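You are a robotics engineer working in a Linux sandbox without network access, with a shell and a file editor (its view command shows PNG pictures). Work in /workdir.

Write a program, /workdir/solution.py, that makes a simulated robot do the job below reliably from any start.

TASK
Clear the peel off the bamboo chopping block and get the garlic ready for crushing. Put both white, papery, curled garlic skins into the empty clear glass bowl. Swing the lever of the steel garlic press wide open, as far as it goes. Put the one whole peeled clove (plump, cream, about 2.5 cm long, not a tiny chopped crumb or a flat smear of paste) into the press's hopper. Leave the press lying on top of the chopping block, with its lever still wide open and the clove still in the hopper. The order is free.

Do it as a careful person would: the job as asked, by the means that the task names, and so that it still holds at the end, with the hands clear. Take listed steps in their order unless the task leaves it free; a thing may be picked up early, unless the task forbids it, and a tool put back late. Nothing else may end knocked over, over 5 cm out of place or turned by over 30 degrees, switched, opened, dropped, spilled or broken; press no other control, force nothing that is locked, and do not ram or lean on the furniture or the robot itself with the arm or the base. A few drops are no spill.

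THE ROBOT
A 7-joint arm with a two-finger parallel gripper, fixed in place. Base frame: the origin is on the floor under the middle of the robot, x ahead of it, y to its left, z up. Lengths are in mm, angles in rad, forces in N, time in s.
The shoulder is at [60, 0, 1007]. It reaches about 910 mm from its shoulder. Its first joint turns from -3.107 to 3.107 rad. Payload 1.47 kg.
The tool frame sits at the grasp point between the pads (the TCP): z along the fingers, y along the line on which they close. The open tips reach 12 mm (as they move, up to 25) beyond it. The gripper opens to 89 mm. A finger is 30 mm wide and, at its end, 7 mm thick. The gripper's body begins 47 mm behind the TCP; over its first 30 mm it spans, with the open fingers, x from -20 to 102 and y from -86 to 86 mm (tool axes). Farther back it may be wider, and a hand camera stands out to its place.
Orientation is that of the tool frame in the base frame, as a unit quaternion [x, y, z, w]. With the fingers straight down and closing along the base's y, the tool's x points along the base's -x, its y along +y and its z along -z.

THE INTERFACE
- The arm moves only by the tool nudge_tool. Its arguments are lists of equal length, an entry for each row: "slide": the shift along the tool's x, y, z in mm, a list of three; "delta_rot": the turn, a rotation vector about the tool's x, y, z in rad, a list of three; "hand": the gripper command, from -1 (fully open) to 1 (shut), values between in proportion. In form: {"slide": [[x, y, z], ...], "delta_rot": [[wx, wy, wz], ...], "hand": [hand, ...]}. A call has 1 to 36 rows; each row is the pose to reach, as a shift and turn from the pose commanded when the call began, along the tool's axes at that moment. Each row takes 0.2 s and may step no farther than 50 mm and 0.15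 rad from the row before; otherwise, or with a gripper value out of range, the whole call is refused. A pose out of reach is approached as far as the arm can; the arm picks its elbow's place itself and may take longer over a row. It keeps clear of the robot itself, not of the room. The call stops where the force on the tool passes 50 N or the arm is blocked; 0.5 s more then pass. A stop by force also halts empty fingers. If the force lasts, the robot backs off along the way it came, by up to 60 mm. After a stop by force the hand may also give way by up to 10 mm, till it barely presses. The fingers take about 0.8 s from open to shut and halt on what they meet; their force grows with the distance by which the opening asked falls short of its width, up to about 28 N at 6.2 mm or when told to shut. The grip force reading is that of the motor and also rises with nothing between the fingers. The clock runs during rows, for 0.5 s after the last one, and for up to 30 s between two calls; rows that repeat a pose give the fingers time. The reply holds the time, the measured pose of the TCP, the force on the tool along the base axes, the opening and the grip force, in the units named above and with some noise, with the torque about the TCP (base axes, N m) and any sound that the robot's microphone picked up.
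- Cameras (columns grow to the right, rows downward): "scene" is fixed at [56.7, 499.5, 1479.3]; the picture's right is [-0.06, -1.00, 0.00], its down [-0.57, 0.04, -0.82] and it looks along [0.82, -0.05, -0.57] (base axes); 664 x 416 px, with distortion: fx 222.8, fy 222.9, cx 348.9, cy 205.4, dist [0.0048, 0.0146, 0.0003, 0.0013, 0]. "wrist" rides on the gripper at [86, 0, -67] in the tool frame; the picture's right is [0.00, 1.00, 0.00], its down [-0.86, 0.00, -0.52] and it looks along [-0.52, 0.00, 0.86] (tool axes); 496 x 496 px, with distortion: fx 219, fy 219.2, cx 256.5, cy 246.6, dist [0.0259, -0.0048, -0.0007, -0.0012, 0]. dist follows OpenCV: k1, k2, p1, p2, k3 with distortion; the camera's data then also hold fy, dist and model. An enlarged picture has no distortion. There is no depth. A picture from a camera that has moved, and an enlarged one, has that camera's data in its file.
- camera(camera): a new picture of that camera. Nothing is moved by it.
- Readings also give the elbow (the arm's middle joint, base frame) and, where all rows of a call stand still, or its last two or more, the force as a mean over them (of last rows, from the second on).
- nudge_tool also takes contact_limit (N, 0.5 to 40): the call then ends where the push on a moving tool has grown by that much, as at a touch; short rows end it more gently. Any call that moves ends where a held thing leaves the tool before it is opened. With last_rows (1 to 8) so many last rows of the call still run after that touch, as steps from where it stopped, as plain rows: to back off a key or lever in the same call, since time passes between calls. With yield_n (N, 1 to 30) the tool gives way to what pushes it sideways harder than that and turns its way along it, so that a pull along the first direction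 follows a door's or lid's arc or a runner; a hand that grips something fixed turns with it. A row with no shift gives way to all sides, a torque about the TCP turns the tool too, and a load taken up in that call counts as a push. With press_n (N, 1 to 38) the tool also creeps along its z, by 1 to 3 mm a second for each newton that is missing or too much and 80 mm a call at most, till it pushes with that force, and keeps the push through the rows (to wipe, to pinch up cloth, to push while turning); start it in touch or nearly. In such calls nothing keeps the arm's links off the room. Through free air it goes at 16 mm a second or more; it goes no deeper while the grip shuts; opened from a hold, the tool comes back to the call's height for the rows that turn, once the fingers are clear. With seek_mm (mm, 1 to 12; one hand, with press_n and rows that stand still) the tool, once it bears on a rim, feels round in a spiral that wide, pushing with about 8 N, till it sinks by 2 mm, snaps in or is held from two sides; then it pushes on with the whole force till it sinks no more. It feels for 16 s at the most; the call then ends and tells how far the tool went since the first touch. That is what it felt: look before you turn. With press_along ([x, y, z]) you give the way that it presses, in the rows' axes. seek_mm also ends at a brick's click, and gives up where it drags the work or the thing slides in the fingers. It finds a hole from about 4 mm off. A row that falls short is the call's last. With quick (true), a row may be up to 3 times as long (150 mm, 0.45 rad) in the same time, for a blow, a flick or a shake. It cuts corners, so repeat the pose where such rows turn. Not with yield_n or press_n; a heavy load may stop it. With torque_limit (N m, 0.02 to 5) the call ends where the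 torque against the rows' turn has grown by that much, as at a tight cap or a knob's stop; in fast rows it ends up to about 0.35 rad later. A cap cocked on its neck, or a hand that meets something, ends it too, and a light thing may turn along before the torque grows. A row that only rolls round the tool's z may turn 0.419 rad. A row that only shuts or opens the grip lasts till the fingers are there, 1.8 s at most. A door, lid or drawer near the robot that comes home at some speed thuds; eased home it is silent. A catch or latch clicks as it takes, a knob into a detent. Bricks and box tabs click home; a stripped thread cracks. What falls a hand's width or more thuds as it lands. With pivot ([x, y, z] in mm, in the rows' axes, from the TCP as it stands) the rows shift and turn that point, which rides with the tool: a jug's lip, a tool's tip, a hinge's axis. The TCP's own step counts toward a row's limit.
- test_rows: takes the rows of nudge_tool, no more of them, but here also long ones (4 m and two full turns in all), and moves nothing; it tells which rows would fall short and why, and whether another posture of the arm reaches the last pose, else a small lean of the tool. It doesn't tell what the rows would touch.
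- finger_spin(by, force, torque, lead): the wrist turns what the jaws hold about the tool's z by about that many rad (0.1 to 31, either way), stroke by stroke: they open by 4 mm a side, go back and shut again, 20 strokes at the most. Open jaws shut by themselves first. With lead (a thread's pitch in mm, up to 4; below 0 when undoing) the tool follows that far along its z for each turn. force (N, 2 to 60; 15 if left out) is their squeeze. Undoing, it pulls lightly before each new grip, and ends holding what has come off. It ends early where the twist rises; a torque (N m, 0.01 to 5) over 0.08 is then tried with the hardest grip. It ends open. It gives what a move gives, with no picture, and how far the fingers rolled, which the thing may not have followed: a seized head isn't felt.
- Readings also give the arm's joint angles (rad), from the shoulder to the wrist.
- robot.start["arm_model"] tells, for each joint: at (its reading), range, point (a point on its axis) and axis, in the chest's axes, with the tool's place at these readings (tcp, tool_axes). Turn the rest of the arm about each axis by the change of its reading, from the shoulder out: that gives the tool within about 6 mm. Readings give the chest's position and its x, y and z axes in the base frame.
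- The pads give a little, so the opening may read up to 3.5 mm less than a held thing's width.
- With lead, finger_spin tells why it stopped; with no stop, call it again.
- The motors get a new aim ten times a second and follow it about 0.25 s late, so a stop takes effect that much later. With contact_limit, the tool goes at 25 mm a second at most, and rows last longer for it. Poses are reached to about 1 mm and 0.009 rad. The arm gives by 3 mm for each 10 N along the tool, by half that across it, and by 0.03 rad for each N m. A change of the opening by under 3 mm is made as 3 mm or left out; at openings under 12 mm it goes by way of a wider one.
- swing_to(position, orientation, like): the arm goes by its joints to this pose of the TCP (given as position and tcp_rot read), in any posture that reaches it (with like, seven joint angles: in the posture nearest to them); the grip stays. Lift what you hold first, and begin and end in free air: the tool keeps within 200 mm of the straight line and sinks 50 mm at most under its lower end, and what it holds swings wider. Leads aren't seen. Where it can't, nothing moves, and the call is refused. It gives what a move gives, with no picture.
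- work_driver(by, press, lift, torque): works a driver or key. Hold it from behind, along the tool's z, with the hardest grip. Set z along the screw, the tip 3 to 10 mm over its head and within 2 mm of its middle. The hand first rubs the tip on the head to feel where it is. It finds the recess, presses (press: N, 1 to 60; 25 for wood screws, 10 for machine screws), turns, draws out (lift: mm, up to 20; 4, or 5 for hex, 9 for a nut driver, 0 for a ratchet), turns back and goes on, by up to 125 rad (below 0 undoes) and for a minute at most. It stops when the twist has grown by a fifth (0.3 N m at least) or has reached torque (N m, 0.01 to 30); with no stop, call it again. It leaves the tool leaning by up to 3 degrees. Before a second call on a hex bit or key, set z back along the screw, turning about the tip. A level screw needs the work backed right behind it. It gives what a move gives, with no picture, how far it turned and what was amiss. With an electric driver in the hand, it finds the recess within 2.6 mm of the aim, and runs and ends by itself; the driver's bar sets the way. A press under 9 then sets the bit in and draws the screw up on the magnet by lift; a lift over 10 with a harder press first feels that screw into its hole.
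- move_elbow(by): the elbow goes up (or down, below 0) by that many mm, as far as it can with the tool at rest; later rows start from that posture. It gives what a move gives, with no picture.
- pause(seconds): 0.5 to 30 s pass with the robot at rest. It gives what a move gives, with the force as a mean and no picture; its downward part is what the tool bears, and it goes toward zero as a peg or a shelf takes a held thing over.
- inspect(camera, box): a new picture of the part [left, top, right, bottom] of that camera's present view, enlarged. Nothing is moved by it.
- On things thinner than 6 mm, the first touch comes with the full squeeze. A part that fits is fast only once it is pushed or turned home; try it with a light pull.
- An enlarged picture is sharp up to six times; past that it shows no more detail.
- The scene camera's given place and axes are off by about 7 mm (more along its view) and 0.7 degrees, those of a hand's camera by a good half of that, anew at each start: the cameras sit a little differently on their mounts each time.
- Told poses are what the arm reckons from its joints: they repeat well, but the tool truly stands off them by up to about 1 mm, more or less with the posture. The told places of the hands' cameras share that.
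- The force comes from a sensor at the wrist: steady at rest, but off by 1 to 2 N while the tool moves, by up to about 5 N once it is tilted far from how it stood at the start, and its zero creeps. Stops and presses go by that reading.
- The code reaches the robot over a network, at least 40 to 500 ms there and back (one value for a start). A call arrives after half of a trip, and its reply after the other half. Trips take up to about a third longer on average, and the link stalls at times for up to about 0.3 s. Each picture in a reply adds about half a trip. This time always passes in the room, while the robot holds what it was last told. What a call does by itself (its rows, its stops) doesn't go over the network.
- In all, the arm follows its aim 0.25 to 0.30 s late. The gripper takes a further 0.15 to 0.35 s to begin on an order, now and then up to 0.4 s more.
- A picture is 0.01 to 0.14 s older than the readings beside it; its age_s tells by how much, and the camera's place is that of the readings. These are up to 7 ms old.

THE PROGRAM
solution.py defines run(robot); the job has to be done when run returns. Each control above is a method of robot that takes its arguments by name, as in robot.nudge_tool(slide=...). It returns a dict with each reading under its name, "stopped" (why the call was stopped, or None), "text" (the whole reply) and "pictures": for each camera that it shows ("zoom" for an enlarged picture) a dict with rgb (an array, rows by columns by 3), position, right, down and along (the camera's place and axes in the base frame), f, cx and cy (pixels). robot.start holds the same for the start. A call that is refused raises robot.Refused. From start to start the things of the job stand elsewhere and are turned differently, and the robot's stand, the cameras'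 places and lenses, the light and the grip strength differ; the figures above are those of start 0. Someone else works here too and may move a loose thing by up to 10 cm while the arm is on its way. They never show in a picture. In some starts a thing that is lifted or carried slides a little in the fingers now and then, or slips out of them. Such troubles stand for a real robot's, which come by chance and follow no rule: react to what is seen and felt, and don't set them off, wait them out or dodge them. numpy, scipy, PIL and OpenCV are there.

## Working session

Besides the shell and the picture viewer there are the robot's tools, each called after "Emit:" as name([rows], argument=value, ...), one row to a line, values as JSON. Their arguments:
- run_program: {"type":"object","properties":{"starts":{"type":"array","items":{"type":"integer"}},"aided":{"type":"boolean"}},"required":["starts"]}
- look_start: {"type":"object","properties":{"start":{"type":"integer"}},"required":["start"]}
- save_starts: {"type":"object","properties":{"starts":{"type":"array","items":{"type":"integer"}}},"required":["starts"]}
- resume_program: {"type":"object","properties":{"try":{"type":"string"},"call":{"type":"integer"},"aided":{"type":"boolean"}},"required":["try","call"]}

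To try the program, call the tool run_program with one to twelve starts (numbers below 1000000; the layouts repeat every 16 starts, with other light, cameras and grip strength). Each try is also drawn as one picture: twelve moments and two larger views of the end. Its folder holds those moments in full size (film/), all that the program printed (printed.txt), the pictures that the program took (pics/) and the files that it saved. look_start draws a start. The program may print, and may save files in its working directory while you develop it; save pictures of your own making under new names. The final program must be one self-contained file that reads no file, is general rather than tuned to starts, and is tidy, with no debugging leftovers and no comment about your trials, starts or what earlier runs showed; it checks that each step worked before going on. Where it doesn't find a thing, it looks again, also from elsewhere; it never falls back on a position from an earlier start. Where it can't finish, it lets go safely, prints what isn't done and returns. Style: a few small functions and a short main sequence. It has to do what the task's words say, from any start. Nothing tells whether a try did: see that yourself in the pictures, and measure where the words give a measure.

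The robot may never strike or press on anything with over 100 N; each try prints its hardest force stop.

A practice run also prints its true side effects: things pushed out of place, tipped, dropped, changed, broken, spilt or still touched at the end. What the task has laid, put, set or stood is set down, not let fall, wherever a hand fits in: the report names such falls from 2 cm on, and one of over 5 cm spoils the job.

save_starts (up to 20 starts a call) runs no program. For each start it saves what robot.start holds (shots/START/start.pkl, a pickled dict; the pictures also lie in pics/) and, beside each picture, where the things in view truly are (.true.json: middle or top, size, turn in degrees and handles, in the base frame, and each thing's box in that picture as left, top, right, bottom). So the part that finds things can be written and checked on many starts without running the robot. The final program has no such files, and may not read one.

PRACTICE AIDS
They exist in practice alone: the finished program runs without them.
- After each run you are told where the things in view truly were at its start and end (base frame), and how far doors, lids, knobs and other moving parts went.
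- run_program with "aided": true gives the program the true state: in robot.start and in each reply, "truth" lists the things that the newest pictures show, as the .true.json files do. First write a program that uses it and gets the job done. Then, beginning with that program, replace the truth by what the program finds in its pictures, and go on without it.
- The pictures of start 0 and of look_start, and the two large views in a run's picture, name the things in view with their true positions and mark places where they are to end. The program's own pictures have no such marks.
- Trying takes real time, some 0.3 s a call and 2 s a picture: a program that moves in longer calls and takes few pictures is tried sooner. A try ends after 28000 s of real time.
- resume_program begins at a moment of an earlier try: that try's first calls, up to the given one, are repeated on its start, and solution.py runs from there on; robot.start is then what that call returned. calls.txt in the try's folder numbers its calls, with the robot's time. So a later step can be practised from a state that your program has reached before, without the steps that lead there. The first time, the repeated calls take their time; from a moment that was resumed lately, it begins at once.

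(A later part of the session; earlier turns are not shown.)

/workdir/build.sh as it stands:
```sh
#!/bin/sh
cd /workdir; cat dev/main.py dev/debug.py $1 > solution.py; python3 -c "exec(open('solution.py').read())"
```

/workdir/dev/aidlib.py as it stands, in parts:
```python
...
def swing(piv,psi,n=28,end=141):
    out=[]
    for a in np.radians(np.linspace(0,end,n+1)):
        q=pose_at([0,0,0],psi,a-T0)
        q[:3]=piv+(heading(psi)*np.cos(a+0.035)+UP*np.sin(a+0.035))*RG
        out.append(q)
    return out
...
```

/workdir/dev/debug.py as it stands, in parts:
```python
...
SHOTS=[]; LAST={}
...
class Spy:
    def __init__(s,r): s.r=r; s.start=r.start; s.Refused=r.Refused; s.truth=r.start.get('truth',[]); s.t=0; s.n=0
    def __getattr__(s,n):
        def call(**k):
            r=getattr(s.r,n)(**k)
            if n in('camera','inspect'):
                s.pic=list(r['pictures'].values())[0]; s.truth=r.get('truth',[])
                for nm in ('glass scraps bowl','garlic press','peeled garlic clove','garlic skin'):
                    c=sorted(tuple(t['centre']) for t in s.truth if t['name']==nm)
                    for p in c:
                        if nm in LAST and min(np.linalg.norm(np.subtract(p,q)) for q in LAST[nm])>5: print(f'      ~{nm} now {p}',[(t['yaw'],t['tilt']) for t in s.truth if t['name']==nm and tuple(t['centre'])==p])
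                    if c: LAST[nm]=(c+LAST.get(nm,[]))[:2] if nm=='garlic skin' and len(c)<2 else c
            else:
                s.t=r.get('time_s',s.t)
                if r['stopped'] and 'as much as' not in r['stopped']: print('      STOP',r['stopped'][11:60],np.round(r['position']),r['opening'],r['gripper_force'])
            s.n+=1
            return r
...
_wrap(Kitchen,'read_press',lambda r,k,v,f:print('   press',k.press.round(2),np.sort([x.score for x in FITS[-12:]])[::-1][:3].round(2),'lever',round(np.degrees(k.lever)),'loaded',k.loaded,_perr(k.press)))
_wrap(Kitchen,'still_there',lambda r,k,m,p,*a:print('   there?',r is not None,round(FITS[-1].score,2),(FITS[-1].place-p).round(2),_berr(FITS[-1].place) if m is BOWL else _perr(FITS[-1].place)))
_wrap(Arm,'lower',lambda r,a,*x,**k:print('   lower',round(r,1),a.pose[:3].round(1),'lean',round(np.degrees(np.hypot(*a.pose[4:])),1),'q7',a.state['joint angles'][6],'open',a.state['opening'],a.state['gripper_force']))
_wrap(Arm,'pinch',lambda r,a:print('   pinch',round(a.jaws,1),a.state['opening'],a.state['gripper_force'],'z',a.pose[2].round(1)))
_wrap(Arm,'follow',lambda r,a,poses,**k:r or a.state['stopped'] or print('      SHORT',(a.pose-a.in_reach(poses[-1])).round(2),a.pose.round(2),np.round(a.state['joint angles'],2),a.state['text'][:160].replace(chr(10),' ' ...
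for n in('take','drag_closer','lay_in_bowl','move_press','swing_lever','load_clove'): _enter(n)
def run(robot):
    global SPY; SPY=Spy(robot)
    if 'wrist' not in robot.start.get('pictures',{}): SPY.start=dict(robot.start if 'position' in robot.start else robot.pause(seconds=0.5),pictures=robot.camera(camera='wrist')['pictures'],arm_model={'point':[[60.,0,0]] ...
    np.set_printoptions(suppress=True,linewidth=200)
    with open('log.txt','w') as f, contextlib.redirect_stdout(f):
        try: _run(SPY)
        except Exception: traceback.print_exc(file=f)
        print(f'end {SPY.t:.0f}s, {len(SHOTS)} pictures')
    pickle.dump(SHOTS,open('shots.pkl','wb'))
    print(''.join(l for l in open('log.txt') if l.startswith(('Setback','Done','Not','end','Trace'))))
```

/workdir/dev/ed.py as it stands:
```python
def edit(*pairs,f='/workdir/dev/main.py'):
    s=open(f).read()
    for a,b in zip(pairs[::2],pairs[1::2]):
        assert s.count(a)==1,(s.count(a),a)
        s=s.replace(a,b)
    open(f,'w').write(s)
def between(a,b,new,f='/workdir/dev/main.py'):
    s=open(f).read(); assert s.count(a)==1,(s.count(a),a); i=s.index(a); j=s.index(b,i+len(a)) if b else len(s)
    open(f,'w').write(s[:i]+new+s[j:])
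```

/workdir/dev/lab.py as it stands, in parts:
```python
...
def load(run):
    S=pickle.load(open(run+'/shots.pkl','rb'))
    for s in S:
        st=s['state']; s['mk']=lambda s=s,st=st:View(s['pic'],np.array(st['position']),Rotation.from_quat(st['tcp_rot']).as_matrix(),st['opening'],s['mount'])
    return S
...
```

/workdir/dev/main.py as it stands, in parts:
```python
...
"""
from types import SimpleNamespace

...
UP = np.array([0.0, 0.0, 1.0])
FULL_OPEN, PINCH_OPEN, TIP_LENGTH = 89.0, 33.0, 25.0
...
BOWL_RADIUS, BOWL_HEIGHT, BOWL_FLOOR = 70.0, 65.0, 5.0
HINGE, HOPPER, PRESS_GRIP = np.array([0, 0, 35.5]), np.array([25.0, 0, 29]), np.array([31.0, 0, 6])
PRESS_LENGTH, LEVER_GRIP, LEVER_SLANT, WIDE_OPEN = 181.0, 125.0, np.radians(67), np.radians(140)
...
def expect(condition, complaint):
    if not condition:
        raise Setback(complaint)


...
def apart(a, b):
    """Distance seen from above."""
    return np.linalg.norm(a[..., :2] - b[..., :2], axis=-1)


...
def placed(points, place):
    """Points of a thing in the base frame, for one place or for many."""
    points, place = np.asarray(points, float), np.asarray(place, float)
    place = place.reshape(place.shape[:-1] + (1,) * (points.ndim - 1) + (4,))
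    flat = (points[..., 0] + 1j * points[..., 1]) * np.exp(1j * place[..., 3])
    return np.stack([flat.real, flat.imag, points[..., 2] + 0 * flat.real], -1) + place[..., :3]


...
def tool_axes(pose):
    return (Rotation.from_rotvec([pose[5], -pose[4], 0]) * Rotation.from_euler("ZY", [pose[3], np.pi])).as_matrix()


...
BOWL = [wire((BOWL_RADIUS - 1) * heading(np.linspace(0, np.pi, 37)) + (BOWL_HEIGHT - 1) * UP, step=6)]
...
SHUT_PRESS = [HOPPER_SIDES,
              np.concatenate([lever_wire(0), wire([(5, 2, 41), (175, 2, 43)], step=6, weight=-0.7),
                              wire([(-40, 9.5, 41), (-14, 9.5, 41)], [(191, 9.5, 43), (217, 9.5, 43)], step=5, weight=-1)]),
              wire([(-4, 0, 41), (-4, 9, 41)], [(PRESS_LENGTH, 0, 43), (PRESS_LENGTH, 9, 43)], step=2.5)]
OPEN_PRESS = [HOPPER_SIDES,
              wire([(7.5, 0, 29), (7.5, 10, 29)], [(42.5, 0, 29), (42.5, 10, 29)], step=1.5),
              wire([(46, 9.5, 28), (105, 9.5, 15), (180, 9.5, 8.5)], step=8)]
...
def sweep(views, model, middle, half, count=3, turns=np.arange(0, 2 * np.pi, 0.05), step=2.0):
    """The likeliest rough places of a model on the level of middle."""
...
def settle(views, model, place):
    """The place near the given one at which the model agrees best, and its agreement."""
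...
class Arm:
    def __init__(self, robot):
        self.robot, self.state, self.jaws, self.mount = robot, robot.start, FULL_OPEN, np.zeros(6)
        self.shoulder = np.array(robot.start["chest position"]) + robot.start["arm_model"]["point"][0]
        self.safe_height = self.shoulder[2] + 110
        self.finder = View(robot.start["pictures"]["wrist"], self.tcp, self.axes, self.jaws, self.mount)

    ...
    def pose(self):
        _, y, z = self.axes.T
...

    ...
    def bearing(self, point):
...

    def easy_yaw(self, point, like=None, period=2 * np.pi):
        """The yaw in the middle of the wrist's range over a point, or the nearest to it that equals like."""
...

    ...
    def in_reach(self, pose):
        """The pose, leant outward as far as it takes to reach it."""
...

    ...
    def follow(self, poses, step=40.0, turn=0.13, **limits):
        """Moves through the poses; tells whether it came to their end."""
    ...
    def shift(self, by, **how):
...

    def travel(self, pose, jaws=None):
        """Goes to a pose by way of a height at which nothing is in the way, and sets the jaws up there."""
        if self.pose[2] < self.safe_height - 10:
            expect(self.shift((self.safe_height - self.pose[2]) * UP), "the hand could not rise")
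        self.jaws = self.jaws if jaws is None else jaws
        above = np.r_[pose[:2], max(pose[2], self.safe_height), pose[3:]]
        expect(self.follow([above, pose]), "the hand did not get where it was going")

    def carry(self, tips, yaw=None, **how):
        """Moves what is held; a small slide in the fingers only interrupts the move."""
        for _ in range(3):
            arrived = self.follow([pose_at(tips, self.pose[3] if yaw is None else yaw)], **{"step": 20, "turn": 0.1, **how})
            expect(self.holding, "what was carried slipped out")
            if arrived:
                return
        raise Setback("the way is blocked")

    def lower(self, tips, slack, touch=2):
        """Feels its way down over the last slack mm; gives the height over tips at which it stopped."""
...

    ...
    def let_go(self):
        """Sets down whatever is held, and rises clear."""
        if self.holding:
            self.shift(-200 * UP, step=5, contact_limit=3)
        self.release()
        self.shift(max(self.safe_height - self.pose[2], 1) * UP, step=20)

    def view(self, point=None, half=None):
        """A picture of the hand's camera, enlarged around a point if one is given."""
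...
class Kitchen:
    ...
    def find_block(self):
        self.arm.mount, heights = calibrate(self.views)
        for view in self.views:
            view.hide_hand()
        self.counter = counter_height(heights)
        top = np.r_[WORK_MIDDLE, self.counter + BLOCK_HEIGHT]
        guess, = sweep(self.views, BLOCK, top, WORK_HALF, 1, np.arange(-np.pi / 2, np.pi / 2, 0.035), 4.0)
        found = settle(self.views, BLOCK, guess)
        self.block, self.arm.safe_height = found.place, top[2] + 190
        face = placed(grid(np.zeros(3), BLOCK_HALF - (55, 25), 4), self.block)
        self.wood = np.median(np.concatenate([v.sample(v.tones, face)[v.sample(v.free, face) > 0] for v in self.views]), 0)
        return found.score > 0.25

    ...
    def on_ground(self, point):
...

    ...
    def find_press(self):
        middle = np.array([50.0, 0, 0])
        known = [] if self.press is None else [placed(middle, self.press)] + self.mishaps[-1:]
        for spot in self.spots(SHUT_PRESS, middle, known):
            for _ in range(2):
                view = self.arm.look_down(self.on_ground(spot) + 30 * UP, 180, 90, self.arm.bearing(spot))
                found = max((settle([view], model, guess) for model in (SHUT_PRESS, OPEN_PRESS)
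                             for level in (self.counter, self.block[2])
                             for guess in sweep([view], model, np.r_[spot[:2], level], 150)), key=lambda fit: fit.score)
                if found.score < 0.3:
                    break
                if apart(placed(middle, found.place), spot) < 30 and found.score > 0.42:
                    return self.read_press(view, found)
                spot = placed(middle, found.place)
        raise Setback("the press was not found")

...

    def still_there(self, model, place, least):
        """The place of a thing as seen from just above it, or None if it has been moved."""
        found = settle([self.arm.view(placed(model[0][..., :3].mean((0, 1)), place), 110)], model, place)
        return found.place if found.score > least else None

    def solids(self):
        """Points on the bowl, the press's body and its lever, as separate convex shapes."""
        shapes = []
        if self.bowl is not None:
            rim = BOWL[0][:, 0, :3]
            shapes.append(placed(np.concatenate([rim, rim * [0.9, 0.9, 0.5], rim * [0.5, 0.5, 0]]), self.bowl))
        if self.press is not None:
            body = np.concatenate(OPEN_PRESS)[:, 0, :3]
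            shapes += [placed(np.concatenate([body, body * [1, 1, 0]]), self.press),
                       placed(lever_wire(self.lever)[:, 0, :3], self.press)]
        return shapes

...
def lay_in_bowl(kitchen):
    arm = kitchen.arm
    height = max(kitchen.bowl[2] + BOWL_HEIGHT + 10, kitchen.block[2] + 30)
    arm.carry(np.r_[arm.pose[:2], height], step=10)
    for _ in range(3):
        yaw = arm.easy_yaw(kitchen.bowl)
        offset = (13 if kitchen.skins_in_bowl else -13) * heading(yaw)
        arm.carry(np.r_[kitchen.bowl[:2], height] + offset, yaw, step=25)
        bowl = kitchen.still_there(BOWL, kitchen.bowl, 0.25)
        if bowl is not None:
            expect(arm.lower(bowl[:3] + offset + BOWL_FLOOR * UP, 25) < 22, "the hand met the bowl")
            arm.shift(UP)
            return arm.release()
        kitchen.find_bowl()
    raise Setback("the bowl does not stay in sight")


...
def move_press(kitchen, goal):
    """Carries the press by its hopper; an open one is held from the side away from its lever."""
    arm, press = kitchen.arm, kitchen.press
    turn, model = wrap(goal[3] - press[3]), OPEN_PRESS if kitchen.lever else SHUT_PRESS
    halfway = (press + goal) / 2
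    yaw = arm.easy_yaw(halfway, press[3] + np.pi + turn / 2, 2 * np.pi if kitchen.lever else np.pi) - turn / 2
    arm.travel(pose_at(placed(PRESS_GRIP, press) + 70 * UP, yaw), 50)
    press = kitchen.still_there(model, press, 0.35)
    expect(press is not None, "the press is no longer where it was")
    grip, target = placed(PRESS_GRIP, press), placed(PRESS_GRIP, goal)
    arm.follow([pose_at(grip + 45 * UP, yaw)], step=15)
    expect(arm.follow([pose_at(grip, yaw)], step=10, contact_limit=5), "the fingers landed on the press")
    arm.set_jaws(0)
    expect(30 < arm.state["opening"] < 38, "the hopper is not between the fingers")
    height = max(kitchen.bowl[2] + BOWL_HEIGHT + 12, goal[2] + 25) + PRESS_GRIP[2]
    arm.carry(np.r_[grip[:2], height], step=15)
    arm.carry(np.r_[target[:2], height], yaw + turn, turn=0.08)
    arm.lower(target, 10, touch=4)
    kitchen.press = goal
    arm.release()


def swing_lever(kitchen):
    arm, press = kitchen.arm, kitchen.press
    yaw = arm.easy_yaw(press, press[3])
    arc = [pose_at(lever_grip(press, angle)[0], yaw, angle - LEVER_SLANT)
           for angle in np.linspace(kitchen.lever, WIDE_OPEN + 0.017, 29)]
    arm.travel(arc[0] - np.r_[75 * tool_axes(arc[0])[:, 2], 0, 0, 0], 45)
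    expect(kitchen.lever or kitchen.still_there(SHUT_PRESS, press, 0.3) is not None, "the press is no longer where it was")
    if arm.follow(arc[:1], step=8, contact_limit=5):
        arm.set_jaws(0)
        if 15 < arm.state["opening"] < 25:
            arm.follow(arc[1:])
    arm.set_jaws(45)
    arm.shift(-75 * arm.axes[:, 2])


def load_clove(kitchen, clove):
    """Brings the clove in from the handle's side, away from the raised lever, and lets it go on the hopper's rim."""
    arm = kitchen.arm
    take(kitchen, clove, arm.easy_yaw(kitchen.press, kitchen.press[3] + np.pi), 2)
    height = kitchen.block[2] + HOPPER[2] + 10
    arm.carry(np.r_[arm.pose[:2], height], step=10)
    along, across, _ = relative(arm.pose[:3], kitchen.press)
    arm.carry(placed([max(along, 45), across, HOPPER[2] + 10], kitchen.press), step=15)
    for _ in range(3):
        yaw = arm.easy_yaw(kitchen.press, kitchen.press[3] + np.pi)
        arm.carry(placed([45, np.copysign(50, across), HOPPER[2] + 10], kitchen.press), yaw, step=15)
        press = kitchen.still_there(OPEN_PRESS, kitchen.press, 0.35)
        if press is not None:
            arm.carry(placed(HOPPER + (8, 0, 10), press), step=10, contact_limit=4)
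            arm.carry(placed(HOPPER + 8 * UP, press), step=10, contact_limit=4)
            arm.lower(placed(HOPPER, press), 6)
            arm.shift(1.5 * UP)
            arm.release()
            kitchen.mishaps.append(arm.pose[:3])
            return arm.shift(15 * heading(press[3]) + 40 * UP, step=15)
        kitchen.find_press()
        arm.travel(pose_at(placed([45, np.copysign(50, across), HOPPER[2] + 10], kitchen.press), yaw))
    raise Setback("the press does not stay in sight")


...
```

```bash
cd /workdir; for r in runs/019*; do echo == $r; grep -v -E "^   bit|~garlic skin|^   bowl|in bowl (0 true 0|1 true 1|2 true 2)" $r/log.txt | cut -c1-330 | head -60; done
```

```text
== runs/019_start16
block [618.   273.5  923.64  -0.  ] score 0.57 mount [ 1.321 -0.464  0.743 -0.007 -0.005 -0.005] [[618.0, 274.0, 923.0]]
[46s #19] take
   lower 0.8 [738.5 217.7 924.5] lean 4.6 q7 -1.319 open 32.9 0.2
   pinch 16.7 20.0 9.0 z 924.6
[72s #32] drag_closer
[87s #40] take
   lower -0.5 [690.8 201.7 923.1] lean 0.4 q7 1.613 open 32.4 0.0
   pinch 16.7 20.5 11.2 z 923.4
[112s #53] lay_in_bowl
   there? True 0.75 [-1.75 -1.75  0.    0.01] [-1. -2.]
   lower -0.4 [720.8 -87.1 885.2] lean 0.0 q7 0.136 open 20.5 11.0
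[132s #64] take
   lower -0.1 [574.1 293.5 923.5] lean 0.4 q7 0.264 open 32.4 0.1
   pinch 10.5 15.2 15.3 z 924.4
[160s #79] lay_in_bowl
   there? True 0.68 [-0.5  -0.75  0.   -0.1 ] [ 0.  -1.5]
   lower 0.6 [696.4 -84.5 886.2] lean 0.0 q7 -0.363 open 15.2 14.5
   press [ 635.82 -224.64  880.64    3.65] [0.58 0.34 0.29] lever 0 loaded False err [-0.9  0.1] 0.1deg true lever -0.0 tilt 0
[188s #92] move_press [567.86 103.54 923.64   1.65]
   there? True 0.42 [-3.75 -1.    0.    0.01] err [ 2.9 -0.7] 0.4deg true lever -0.0 tilt 0
   lower 0.4 [564.8 134.7 930. ] lean 0.1 q7 1.932 open 34.0 28.3
      ~garlic press now (560.0, 189.0, 944.0) [(95.0, 0)]
   press [568.51 102.62 923.64   1.66] [0.55 0.43 0.38] lever 0 loaded False err [ 0.6 -0.5] 0.1deg true lever -0.0 tilt 0
[226s #105] swing_lever
   there? True 0.35 [-1.25  0.    0.   -0.01] err [0.7 0.5] -0.5deg true lever -0.0 tilt 0
      SHORT [-1.05 12.47 -4.23 -0.01  0.   -0.  ] [ 583.01  -56.84 1050.37    1.66   -0.11    1.29] [-3.06 -1.21  1.61  1.24  2.2   2.77  1.04] time_s: 254.4 position: [585.1, -80.8, 1057.2] tcp_rot: [0.588, -0.54, -0.445, -0.407] ft_force: [0.2, -0.2, -0.1] ft_torque: [0.04, 0.0, 0.02] opening: 45.3 gr
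      SHORT [ -0.12   1.5  -47.35   0.    -0.     0.  ] [ 582.89  -55.34 1066.28    1.66   -0.11    1.29] [-3.06 -1.27  1.51  1.25  2.43  2.83  1.18] time_s: 255.6 position: [585.0, -79.3, 1073.1] tcp_rot: [0.588, -0.539, -0.445, -0.407] ft_force: [0.0, 0.0, 0.3] ft_torque: [-0.02, -0.01, 0.01] opening: 45.3 
Setback: the hand could not rise.
      SHORT [ -0.7    0.7  -37.58   0.     0.     0.  ] [ 582.21  -54.62 1076.06    1.66   -0.11    1.29] [-3.06 -1.25  1.52  1.24  2.42  2.83  1.2 ] time_s: 258.6 position: [584.3, -78.6, 1082.8] tcp_rot: [0.587, -0.539, -0.446, -0.408] ft_force: [0.5, 0.1, -0.2] ft_torque: [0.05, 0.02, 0.08] opening: 60.5 g
      SHORT [ -1.68   1.33 -29.12   0.     0.    -0.01] [ 580.52  -53.29 1084.51    1.66   -0.11    1.28] [-3.06 -1.23  1.51  1.24  2.41  2.83  1.21] time_s: 259.6 position: [582.6, -77.2, 1091.5] tcp_rot: [0.59, -0.54, -0.442, -0.406] ft_force: [0.2, 0.3, 0.1] ft_torque: [0.0, 0.0, 0.03] opening: 60.5 grippe
Setback: the hand could not rise.
      SHORT [  0.1    1.3  -21.12   0.     0.     0.  ] [ 580.52  -52.29 1092.51    1.66   -0.11    1.28] [-3.06 -1.21  1.52  1.23  2.41  2.83  1.23] time_s: 262.6 position: [582.6, -76.2, 1099.5] tcp_rot: [0.59, -0.54, -0.442, -0.406] ft_force: [0.2, 0.3, -0.2] ft_torque: [0.03, 0.0, 0.03] opening: 75.2 grip
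      SHORT [ -0.95   0.82 -14.88  -0.     0.     0.  ] [ 579.57  -51.47 1098.76    1.66   -0.11    1.28] [-3.06 -1.2   1.52  1.22  2.4   2.82  1.24] time_s: 263.6 position: [581.6, -75.4, 1105.7] tcp_rot: [0.589, -0.54, -0.442, -0.407] ft_force: [0.2, 0.0, 0.3] ft_torque: [-0.04, 0.0, 0.04] opening: 75.2 gri
Setback: the hand could not rise.
   press [567.29 105.42 923.64   1.66] [0.64 0.61 0.39] lever 140 loaded False err [0.5 0.7] 0.0deg true lever 140.0 tilt 0
[272s #124] load_clove
[272s #124] take
   lower -0.8 [617.9 275.  922.8] lean 0.1 q7 -1.501 open 32.9 0.1
   pinch 13.6 17.2 11.8 z 924.8
      ~peeled garlic clove now (613.0, 153.0, 967.0) [(-85.0, 1)]
   there? True 0.71 [1.75 1.5  0.   0.02] err [ 1.8 -0.6] 1.3deg true lever 140.0 tilt 0
   lower 0.6 [565.9 131.8 953.2] lean 0.1 q7 -2.131 open 17.2 12.0
      ~peeled garlic clove now (563.0, 126.0, 936.0) [(-32.0, 75)]
   press [581.17 106.73 880.64   1.66] [0.64 0.64 0.39] lever 142 loaded True err [ -0.4 -13.1] 0.3deg true lever 140.0 tilt 0
Done: both skins in the bowl, the press on the block, the lever wide open, the clove in the hopper.
end 328s, 36 pictures
== runs/019_start18
block [466.5  224.75 922.14   0.  ] score 0.49 mount [ 3.234 -4.663 -8.994  0.005  0.001 -0.004] [[468.0, 224.0, 923.0]]
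[47s #19] take
   lower 0.1 [628.1  52.1 922.2] lean 0.1 q7 -1.164 open 33.1 0.3
   pinch 16.7 19.9 13.6 z 922.6
[71s #32] lay_in_bowl
   there? True 0.72 [-0.75 -0.75  0.   -0.09] [-1.  -0.2]
   lower 0.6 [ 542.3 -168.   884.7] lean 0.3 q7 -0.101 open 20.4 13.3
[92s #43] take
   lower 0.3 [611.4 132.3 922.4] lean 0.2 q7 0.339 open 32.4 0.1
   pinch 16.7 15.6 7.7 z 922.7
[116s #56] lay_in_bowl
   there? True 0.7 [-0.25  1.5   0.   -0.07] [0.  2.2]
   lower 8.5 [ 519.5 -156.4  892.6] lean 0.3 q7 -0.007 open 15.6 6.6
   press [ 313.14 -290.93  879.14    1.09] [0.62 0.39 0.3 ] lever 0 loaded False err [1.  0.5] 0.3deg true lever -0.0 tilt 0
[144s #69] move_press [416.09 384.62 922.14   5.57]
   there? True 0.41 [-1.5  -0.75  0.   -0.01] err [-0.4  1.3] -0.1deg true lever -0.0 tilt 0
   lower -0.8 [439.7 364.2 927.3] lean 0.3 q7 1.525 open 34.1 27.5
      ~garlic press now (484.0, 326.0, 944.0) [(-41.0, 0)]
   press [416.59 384.58 922.14   5.57] [0.67 0.56 0.47] lever 0 loaded False err [-0.7  0.3] 0.3deg true lever -0.0 tilt 0
[184s #82] swing_lever
   there? True 0.55 [-2.5   0.25  0.    0.01] err [-2.7 -1. ] 0.7deg true lever -0.0 tilt 0
   press [417.48 382.71 922.14   5.58] [0.72 0.49 0.46] lever 140 loaded False err [-1.  -0.9] 0.7deg true lever 140.0 tilt 0
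[220s #93] load_clove
[220s #93] take
   lower 0.7 [467.4 225.5 922.8] lean 0.2 q7 2.053 open 33.1 0.0
   pinch 13.6 17.3 11.4 z 924.8
      ~peeled garlic clove now (421.0, 314.0, 967.0) [(-41.0, 0)]
   there? True 0.76 [-0.25 -0.5   0.    0.01] err [-0.8 -1.3] 1.1deg true lever 140.0 tilt 0
   lower 1.7 [436.9 366.6 952.8] lean 0.3 q7 1.349 open 17.3 11.9
      ~peeled garlic clove now (437.0, 368.0, 933.0) [(27.0, 129)]
   press [417.35 382.85 922.14   5.58] [0.72 0.5  0.46] lever 140 loaded True err [-1.1 -0.9] 0.7deg true lever 140.0 tilt 0
Done: both skins in the bowl, the press on the block, the lever wide open, the clove in the hopper.
end 277s, 31 pictures
== runs/019_start24
block [666.75 273.5  924.98   0.  ] score 0.58 mount [-1.528 -2.177  0.348 -0.007 -0.004  0.007] [[668.0, 274.0, 923.0]]
[40s #19] take
   lower -0.6 [753.5 127.3 924.3] lean 3.2 q7 1.576 open 33.1 0.2
   pinch 10.5 14.8 14.1 z 924.1
[61s #34] drag_closer
[73s #42] take
   lower -1.3 [743.7 165.4 923.7] lean 2.4 q7 0.314 open 32.8 0.5
   pinch 16.7 20.0 11.0 z 924.0
[91s #55] drag_closer
[99s #63] take
   lower -1.8 [733.4 166.4 923.2] lean 1.1 q7 0.283 open 32.4 0.6
   pinch 16.7 19.6 10.5 z 924.2
[117s #76] lay_in_bowl
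   there? True 0.75 [ 1.    0.5   0.   -0.02] [1.5 0.2]
   lower -0.1 [784.4 -50.8 886.9] lean 5.7 q7 0.054 open 19.6 10.6
[133s #87] take
   lower -1.9 [705.6 118.1 923.1] lean 0.2 q7 1.492 open 31.7 0.2
   pinch 13.6 15.7 5.4 z 923.5
[154s #101] lay_in_bowl
   there? True 0.67 [ 0.75 -1.    0.    0.09] [ 0.5 -0.8]
   lower -1.5 [758.  -50.5 885.5] lean 0.1 q7 0.105 open 15.7 5.9
   press [ 600.08 -124.5   881.98    4.72] [0.57 0.38 0.3 ] lever 0 loaded False err [0.5 0.2] 0.4deg true lever -0.0 tilt 0
[177s #114] move_press [616.91  93.46 924.98   1.74]
   there? True 0.53 [-1. -1.  0.  0.] err [ 1.5 -0.7] 0.6deg true lever -0.0 tilt 0
   lower 0.0 [612.1 124.5 931. ] lean 0.2 q7 1.658 open 34.0 27.6
      ~garlic press now (603.0, 179.0, 944.0) [(100.0, 0)]
   press [618.74  92.49 924.98   1.74] [0.57 0.47 0.37] lever 0 loaded False err [ 0.4 -1. ] -0.3deg true lever -0.0 tilt 0
[214s #128] swing_lever
   there? True 0.39 [-1.75  2.5   0.   -0.01] err [3.1 0.2] -0.7deg true lever -0.0 tilt 0
   press [616.83  92.03 924.98   1.74] [0.66 0.58 0.43] lever 140 loaded False err [ 0.1 -0.1] -0.6deg true lever 140.0 tilt 0
[247s #139] load_clove
[247s #139] take
   lower -2.9 [668.  277.7 922.1] lean 0.0 q7 -1.321 open 33.1 0.0
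   pinch 13.6 17.3 11.8 z 924.2
      ~peeled garlic clove now (659.0, 141.0, 970.0) [(-80.0, 0)]
   there? True 0.65 [2.   2.5  0.   0.02] err [ 2.2 -1.9] 0.7deg true lever 140.0 tilt 0
   lower -1.2 [613.9 119.1 952.8] lean 0.2 q7 -1.71 open 16.7 11.0
      ~peeled garlic clove now (614.0, 120.0, 933.0) [(48.0, 127)]
   press [616.89  91.6  924.98   1.74] [0.67 0.63 0.44] lever 140 loaded True err [-0.2  0.9] -0.6deg true lever 140.0 tilt 0
Done: both skins in the bowl, the press on the block, the lever wide open, the clove in the hopper.
end 294s, 41 pictures
```

```bash
cd /workdir; python3 - <<'E'
import pickle,glob,numpy as np
np.set_printoptions(precision=1,suppress=True,linewidth=190)
print([np.round(pickle.load(open(f'shots/{s}/start.pkl','rb'))['joint angles'][:3],1).tolist() for s in range(16)])
for r in sorted(glob.glob('runs/019*')):
    S=pickle.load(open(r+'/shots.pkl','rb')); Q=np.array([s['state']['joint angles'] for s in S]); print(r,Q.min(0),Q.max(0))
    if '16' in r[-2:]: print(Q[::3,:4].T)
E
```

```text
[[-1.6, -0.7, 0.7], [-2.2, -0.7, 1.0], [-0.9, -0.2, -0.0], [-0.6, -0.1, 0.0], [-0.6, -0.3, -0.1], [-0.6, -0.3, 0.1], [-0.6, -0.2, -0.0], [-0.6, -0.4, -0.1], [-0.7, -0.3, 0.2], [1.2, -0.5, -0.6], [0.6, -0.0, 0.0], [1.3, -0.7, -0.6], [-0.6, -0.4, -0.1], [1.1, -0.5, -0.4], [1.2, -0.6, -0.6], [1.3, -0.4, -0.7]]
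runs/019_start16 [-2.7 -1.9 -0.5  0.7 -0.8  0.8 -1.9] [0.2 0.9 2.1 2.3 2.4 2.6 1.8]
[[ 0.1 -0.5  0.1 -0.2  0.   0.  -0.6 -1.9 -1.4 -0.2 -2.2 -2.5]
 [-0.7  0.   0.5 -0.1 -0.1 -0.1 -0.1 -0.6 -0.3 -0.7 -1.8 -1.9]
 [-0.5  0.3  0.9 -0.   0.4  0.4  0.4  2.1  1.1  0.4  0.2  0.4]
 [ 2.   1.3  1.2  1.9  1.8  1.8  1.9  1.4  1.9  2.3  2.2  1.5]]
runs/019_start18 [-0.5 -1.3 -1.   0.6 -0.8  0.9 -2.1] [1.8 1.1 1.1 2.6 1.2 2.3 2.1]
runs/019_start24 [-2.5 -0.9 -0.4  0.6 -1.4  0.8 -1.8] [0.8 1.1 2.7 2.3 0.5 2.2 2.1]
```

```bash
cd /workdir; python3 - <<'E'
import pickle,glob,numpy as np
np.set_printoptions(precision=1,suppress=True,linewidth=190)
for r in sorted(glob.glob('runs/019*')):
    S=pickle.load(open(r+'/shots.pkl','rb')); print(r)
    for s in S[-11:]: st=s['state']; print('  ',s['stack'][-2][:10],s['tag'][:10],np.round(st['elbow']),np.round(st['position']),np.round(st['joint angles'],1))
E
```

```text
runs/019_start16
   ready_pres find_press [  67.  152. 1263.] [ 476. -194. 1138.] [-1.4 -0.7  0.7  2.2  0.6  1.  -0.5]
   move_press still_ther [ 189. -164. 1219.] [ 609. -239.  980.] [-1.1  0.7  1.1  1.4 -0.6  1.4 -0.6]
   ready_pres find_press [ -92.   55. 1257.] [ 441.  115. 1137.] [-0.2 -0.7  0.4  2.3  0.4  1.  -0.3]
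   swing_leve still_ther [ 184.  263. 1070.] [ 546.  318. 1004.] [-1.8 -1.3  1.7  0.7  0.2  1.9  1.8]
   ready_pres find_press [249. 230. 990.] [ 441.  116. 1137.] [-2.2 -1.8  0.2  2.2  1.8  2.6 -1. ]
   find_press read_press [249. 230. 990.] [ 441.  116. 1137.] [-2.2 -1.8  0.2  2.2  1.8  2.6 -1. ]
   load_clove take [209. 257. 981.] [ 519.  274. 1136.] [-2.  -1.8  0.3  1.8  2.   2.4 -0.2]
   load_clove take [ 288.  191. 1011.] [618. 275. 994.] [-2.4 -1.7  0.4  1.2  2.4  2.5 -1.5]
   load_clove still_ther [308. 161. 971.] [613. 154. 987.] [-2.5 -1.9  0.4  1.5  2.3  2.6 -1.9]
   ready_pres find_press [ 222.  250. 1000.] [ 439.  116. 1136.] [-2.1 -1.8  0.3  2.2  1.7  2.5 -1. ]
   find_press read_press [ 222.  250. 1000.] [ 439.  116. 1136.] [-2.1 -1.8  0.3  2.2  1.7  2.5 -1. ]
runs/019_start18
   ready_pres find_press [-191.   90. 1140.] [ 240. -161. 1134.] [-0.4 -1.3 -0.1  2.6 -0.3  1.3  0.3]
   move_press still_ther [ -61.  -91. 1263.] [ 327. -264.  981.] [ 0.4 -0.6 -1.   2.3 -0.5  1.3 -1.4]
   ready_pres find_press [ -56.  -81. 1269.] [ 357.  266. 1136.] [ 0.6 -0.7  0.1  2.3  0.1  0.9 -0.1]
   swing_leve still_ther [ 342.   34. 1097.] [ 580.  243. 1003.] [ 0.2  1.1 -0.4  0.6  1.2  2.3 -2.1]
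   ready_pres find_press [ 148. -203. 1206.] [ 357.  266. 1135.] [ 1.8 -1.  -0.6  2.3 -0.8  1.3  0.7]
   find_press read_press [ 148. -203. 1206.] [ 357.  266. 1135.] [ 1.8 -1.  -0.6  2.3 -0.8  1.3  0.7]
   load_clove take [  90. -161. 1255.] [ 367.  227. 1136.] [ 1.6 -0.7 -0.5  2.2 -0.8  1.4  1.3]
   load_clove take [ 103.   10. 1301.] [467. 224. 992.] [ 1.4 -0.1 -0.9  2.  -0.1  1.2  2.1]
   load_clove still_ther [ 101.   42. 1299.] [420. 316. 986.] [ 1.4  0.  -0.7  2.   0.   1.2  1.4]
   ready_pres find_press [  69. -181. 1243.] [ 359.  265. 1135.] [ 1.5 -0.8 -0.5  2.3 -0.6  1.1  0.5]
   find_press read_press [  69. -181. 1243.] [ 359.  265. 1135.] [ 1.5 -0.8 -0.5  2.3 -0.6  1.1  0.5]
runs/019_start24
   ready_pres find_press [ -18.   84. 1282.] [ 477. -132. 1138.] [-0.7 -0.6  0.3  2.2  0.3  0.9 -0.2]
   move_press still_ther [ 187.  -56. 1270.] [ 601. -156.  983.] [-0.5  0.3  0.3  1.6 -0.1  1.2 -1.8]
   ready_pres find_press [ -43.  -17. 1286.] [ 484.  109. 1138.] [ 0.2 -0.5  0.   2.3  0.1  0.9 -0. ]
   swing_leve still_ther [ 249.  211. 1099.] [ 580.  306. 1005.] [ 0.8  1.1  0.4  0.6 -1.4  2.2  2.1]
   ready_pres find_press [  24. -158. 1257.] [ 485.  110. 1138.] [-2.   0.7  2.5  2.2 -0.6  1.   0.5]
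   find_press read_press [  24. -158. 1257.] [ 485.  110. 1138.] [-2.   0.7  2.5  2.2 -0.6  1.   0.5]
   load_clove take [ 103.   27. 1300.] [ 568.  275. 1139.] [-1.8  0.   2.4  1.7 -0.4  1.   0.7]
   load_clove take [ 274.  135. 1164.] [667. 275. 994.] [-2.5 -0.9  2.5  0.8  0.5  1.6 -1.3]
   load_clove still_ther [ 234.  102. 1226.] [658. 144. 989.] [-2.4 -0.6  2.5  1.3  0.4  1.4 -1.7]
   ready_pres find_press [  -9. -108. 1275.] [ 484.  110. 1140.] [-2.3  0.6  2.7  2.2 -0.4  0.9  0.3]
   find_press read_press [  -9. -108. 1275.] [ 484.  110. 1140.] [-2.3  0.6  2.7  2.2 -0.4  0.9  0.3]
```

View /workdir/runs/019_start16/film.png

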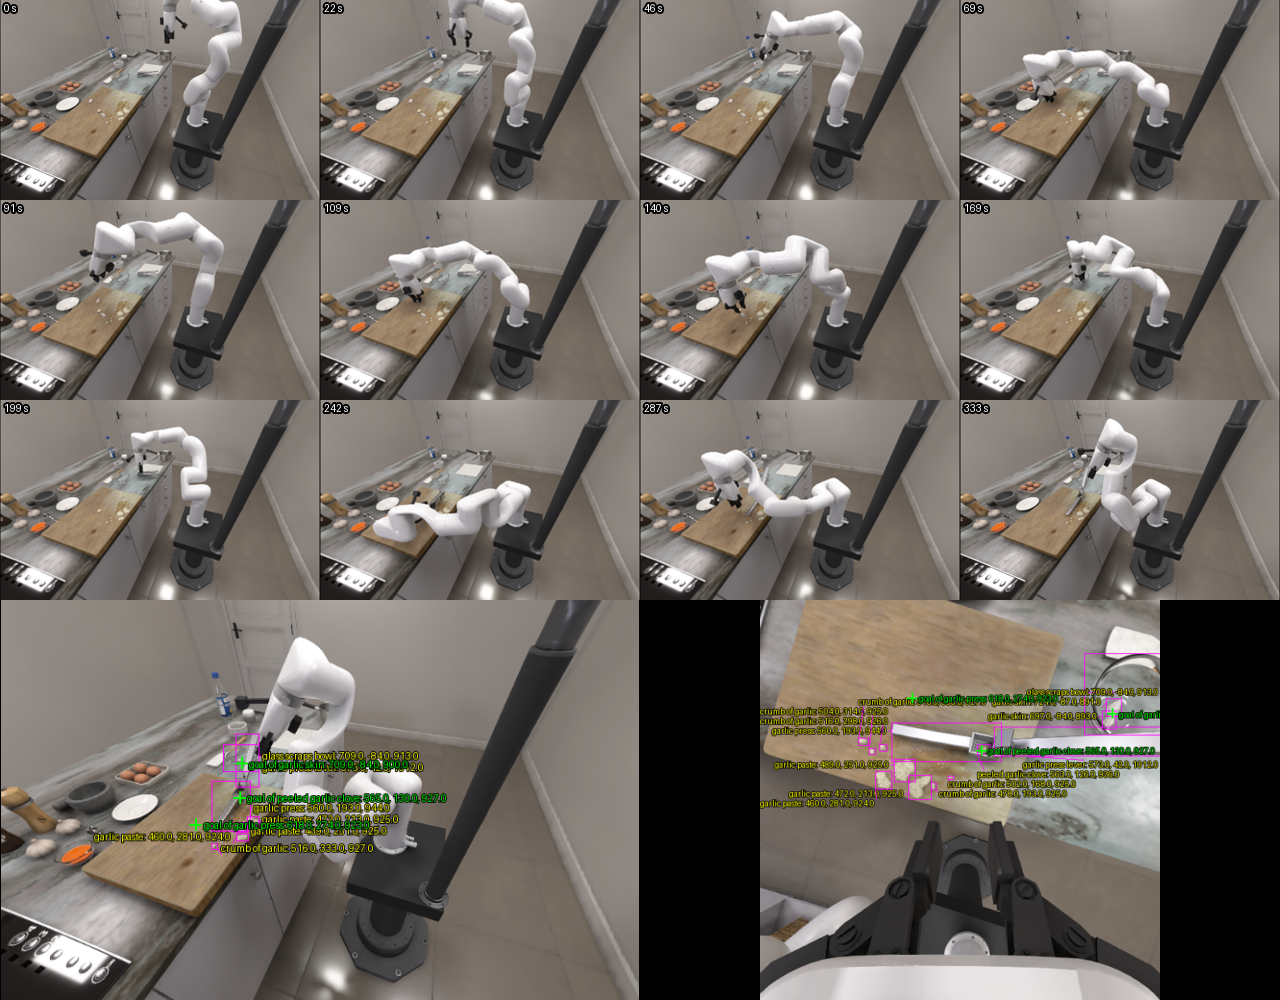

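```bash
cd /workdir; python3 - <<'E'
exec(open('/workdir/dev/ed.py').read())
between('    def travel(self, pose, jaws=None):','    def carry(','''    def swing(self, pose):
        """Goes by the joints, into a posture with the elbow up; where that is refused it stays."""
        axes = tool_axes(pose)
        like = [self.bearing(pose), 0.2, 0, 1.7, 0, 1.3, self.easy_yaw(pose) - pose[3]]
        with suppress(self.robot.Refused):
            self.state = self.robot.swing_to(position=(pose[:3] - TIP_LENGTH * axes[:, 2]).tolist(),
                                             orientation=Rotation.from_matrix(axes).as_quat().tolist(),
                                             like=np.clip(like, -3, 3).tolist())

    def rise(self):
        return self.pose[2] > self.safe_height - 10 or self.shift((self.safe_height - self.pose[2]) * UP)

    def travel(self, pose, jaws=None):
        """Goes to a pose by way of a height at which nothing is in the way, and sets the jaws up there."""
        expect(self.rise(), "the hand could not rise")
        above = self.in_reach(np.r_[pose[:2], max(pose[2], self.safe_height), pose[3:]])
        if not self.holding:
            self.swing(above)
            self.jaws = jaws or self.jaws
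        expect(self.follow([above, pose]), "the hand did not get where it was going")

''')
edit('from types import','from contextlib import suppress\nfrom types import',
'        self.shift(max(self.safe_height - self.pose[2], 1) * UP, step=20)\n','        self.rise()\n',
'top[2] + 190','top[2] + 220','self.shoulder[2] + 110','self.shoulder[2] + 140',
'''                             for guess in sweep([view], model, np.r_[spot[:2], level], 150)), key=lambda fit: fit.score)
                if found.score < 0.3:''','''                             for guess in sweep([view], model, np.r_[spot[:2], level], 150)
                             if self.on_ground(placed(middle, guess))[2] == level), key=lambda fit: fit.score, default=None)
                if found is None or found.score < 0.3:''')
between('    def still_there(','    def solids(','''    def still_there(self, model, place, around):
        """Whether a thing, seen from just over one of its points, has stayed in its place."""
        found = settle([self.arm.view(placed(around, place), 110)], model, place)
        return found.score > 0.3 and apart(placed(around, found.place), placed(around, place)) < 6

''')
edit('''        bowl = kitchen.still_there(BOWL, kitchen.bowl, 0.25)
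        if bowl is not None:
            expect(arm.lower(bowl[:3] + offset''','''        if kitchen.still_there(BOWL, kitchen.bowl, BOWL_HEIGHT * UP):
            expect(arm.lower(kitchen.bowl[:3] + offset''',
'''    press = kitchen.still_there(model, press, 0.35)
    expect(press is not None, "the''','''    expect(kitchen.still_there(model, press, HOPPER), "the''',
'kitchen.still_there(SHUT_PRESS, press, 0.3) is not None','kitchen.still_there(SHUT_PRESS, press, (LEVER_GRIP, 0, 40))',
'''        press = kitchen.still_there(OPEN_PRESS, kitchen.press, 0.35)
        if press is not None:
''','''        press = kitchen.press
        if kitchen.still_there(OPEN_PRESS, press, HOPPER):
''')
edit("r is not None,round","r,round",
"            s.n+=1","""            s.n+=1
            if 'elbow' in r: s.low=min(s.low,(r['elbow'][2],r['elbow'][0])); s.q=np.maximum(s.q,np.abs(r['joint angles']))
            if n=='swing_to': s.sw.append(r['time_s']-t0)""",
"s.t=0; s.n=0","s.t=0; s.n=0; s.low=(9999,0); s.q=np.zeros(7); s.sw=[]",
"            r=getattr(s.r,n)(**k)\n","""            t0=s.t
            try: r=getattr(s.r,n)(**k)
            except s.Refused as e: print('      REFUSED',n,str(e)[:150]); raise
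""",
"{len(SHOTS)} pictures')","{len(SHOTS)} pictures, elbow {SPY.low} q {SPY.q.round(1)} swings {len(SPY.sw)} {np.sum(SPY.sw):.0f}s')",
",a.state['text'][:160].replace(chr(10),' ')","",f='/workdir/dev/debug.py')
E
./build.sh
cat > dev/brief.sh <<'E'
#!/bin/sh
# brief.sh NNN : only the unusual lines of the logs
for r in /workdir/runs/$1*; do echo "== ${r##*/}"; grep -E "STOP|SHORT|REFUSED|Setback|Trace|Error|Not done|there\? False|drag_|~glass|in bowl (0 true [12]|1 true [02]|2 true [01])|^end" $r/log.txt | cut -c1-${2:-190} | head -${3:-14}; done
E
chmod +x dev/brief.sh
```

```text
(no output)
```

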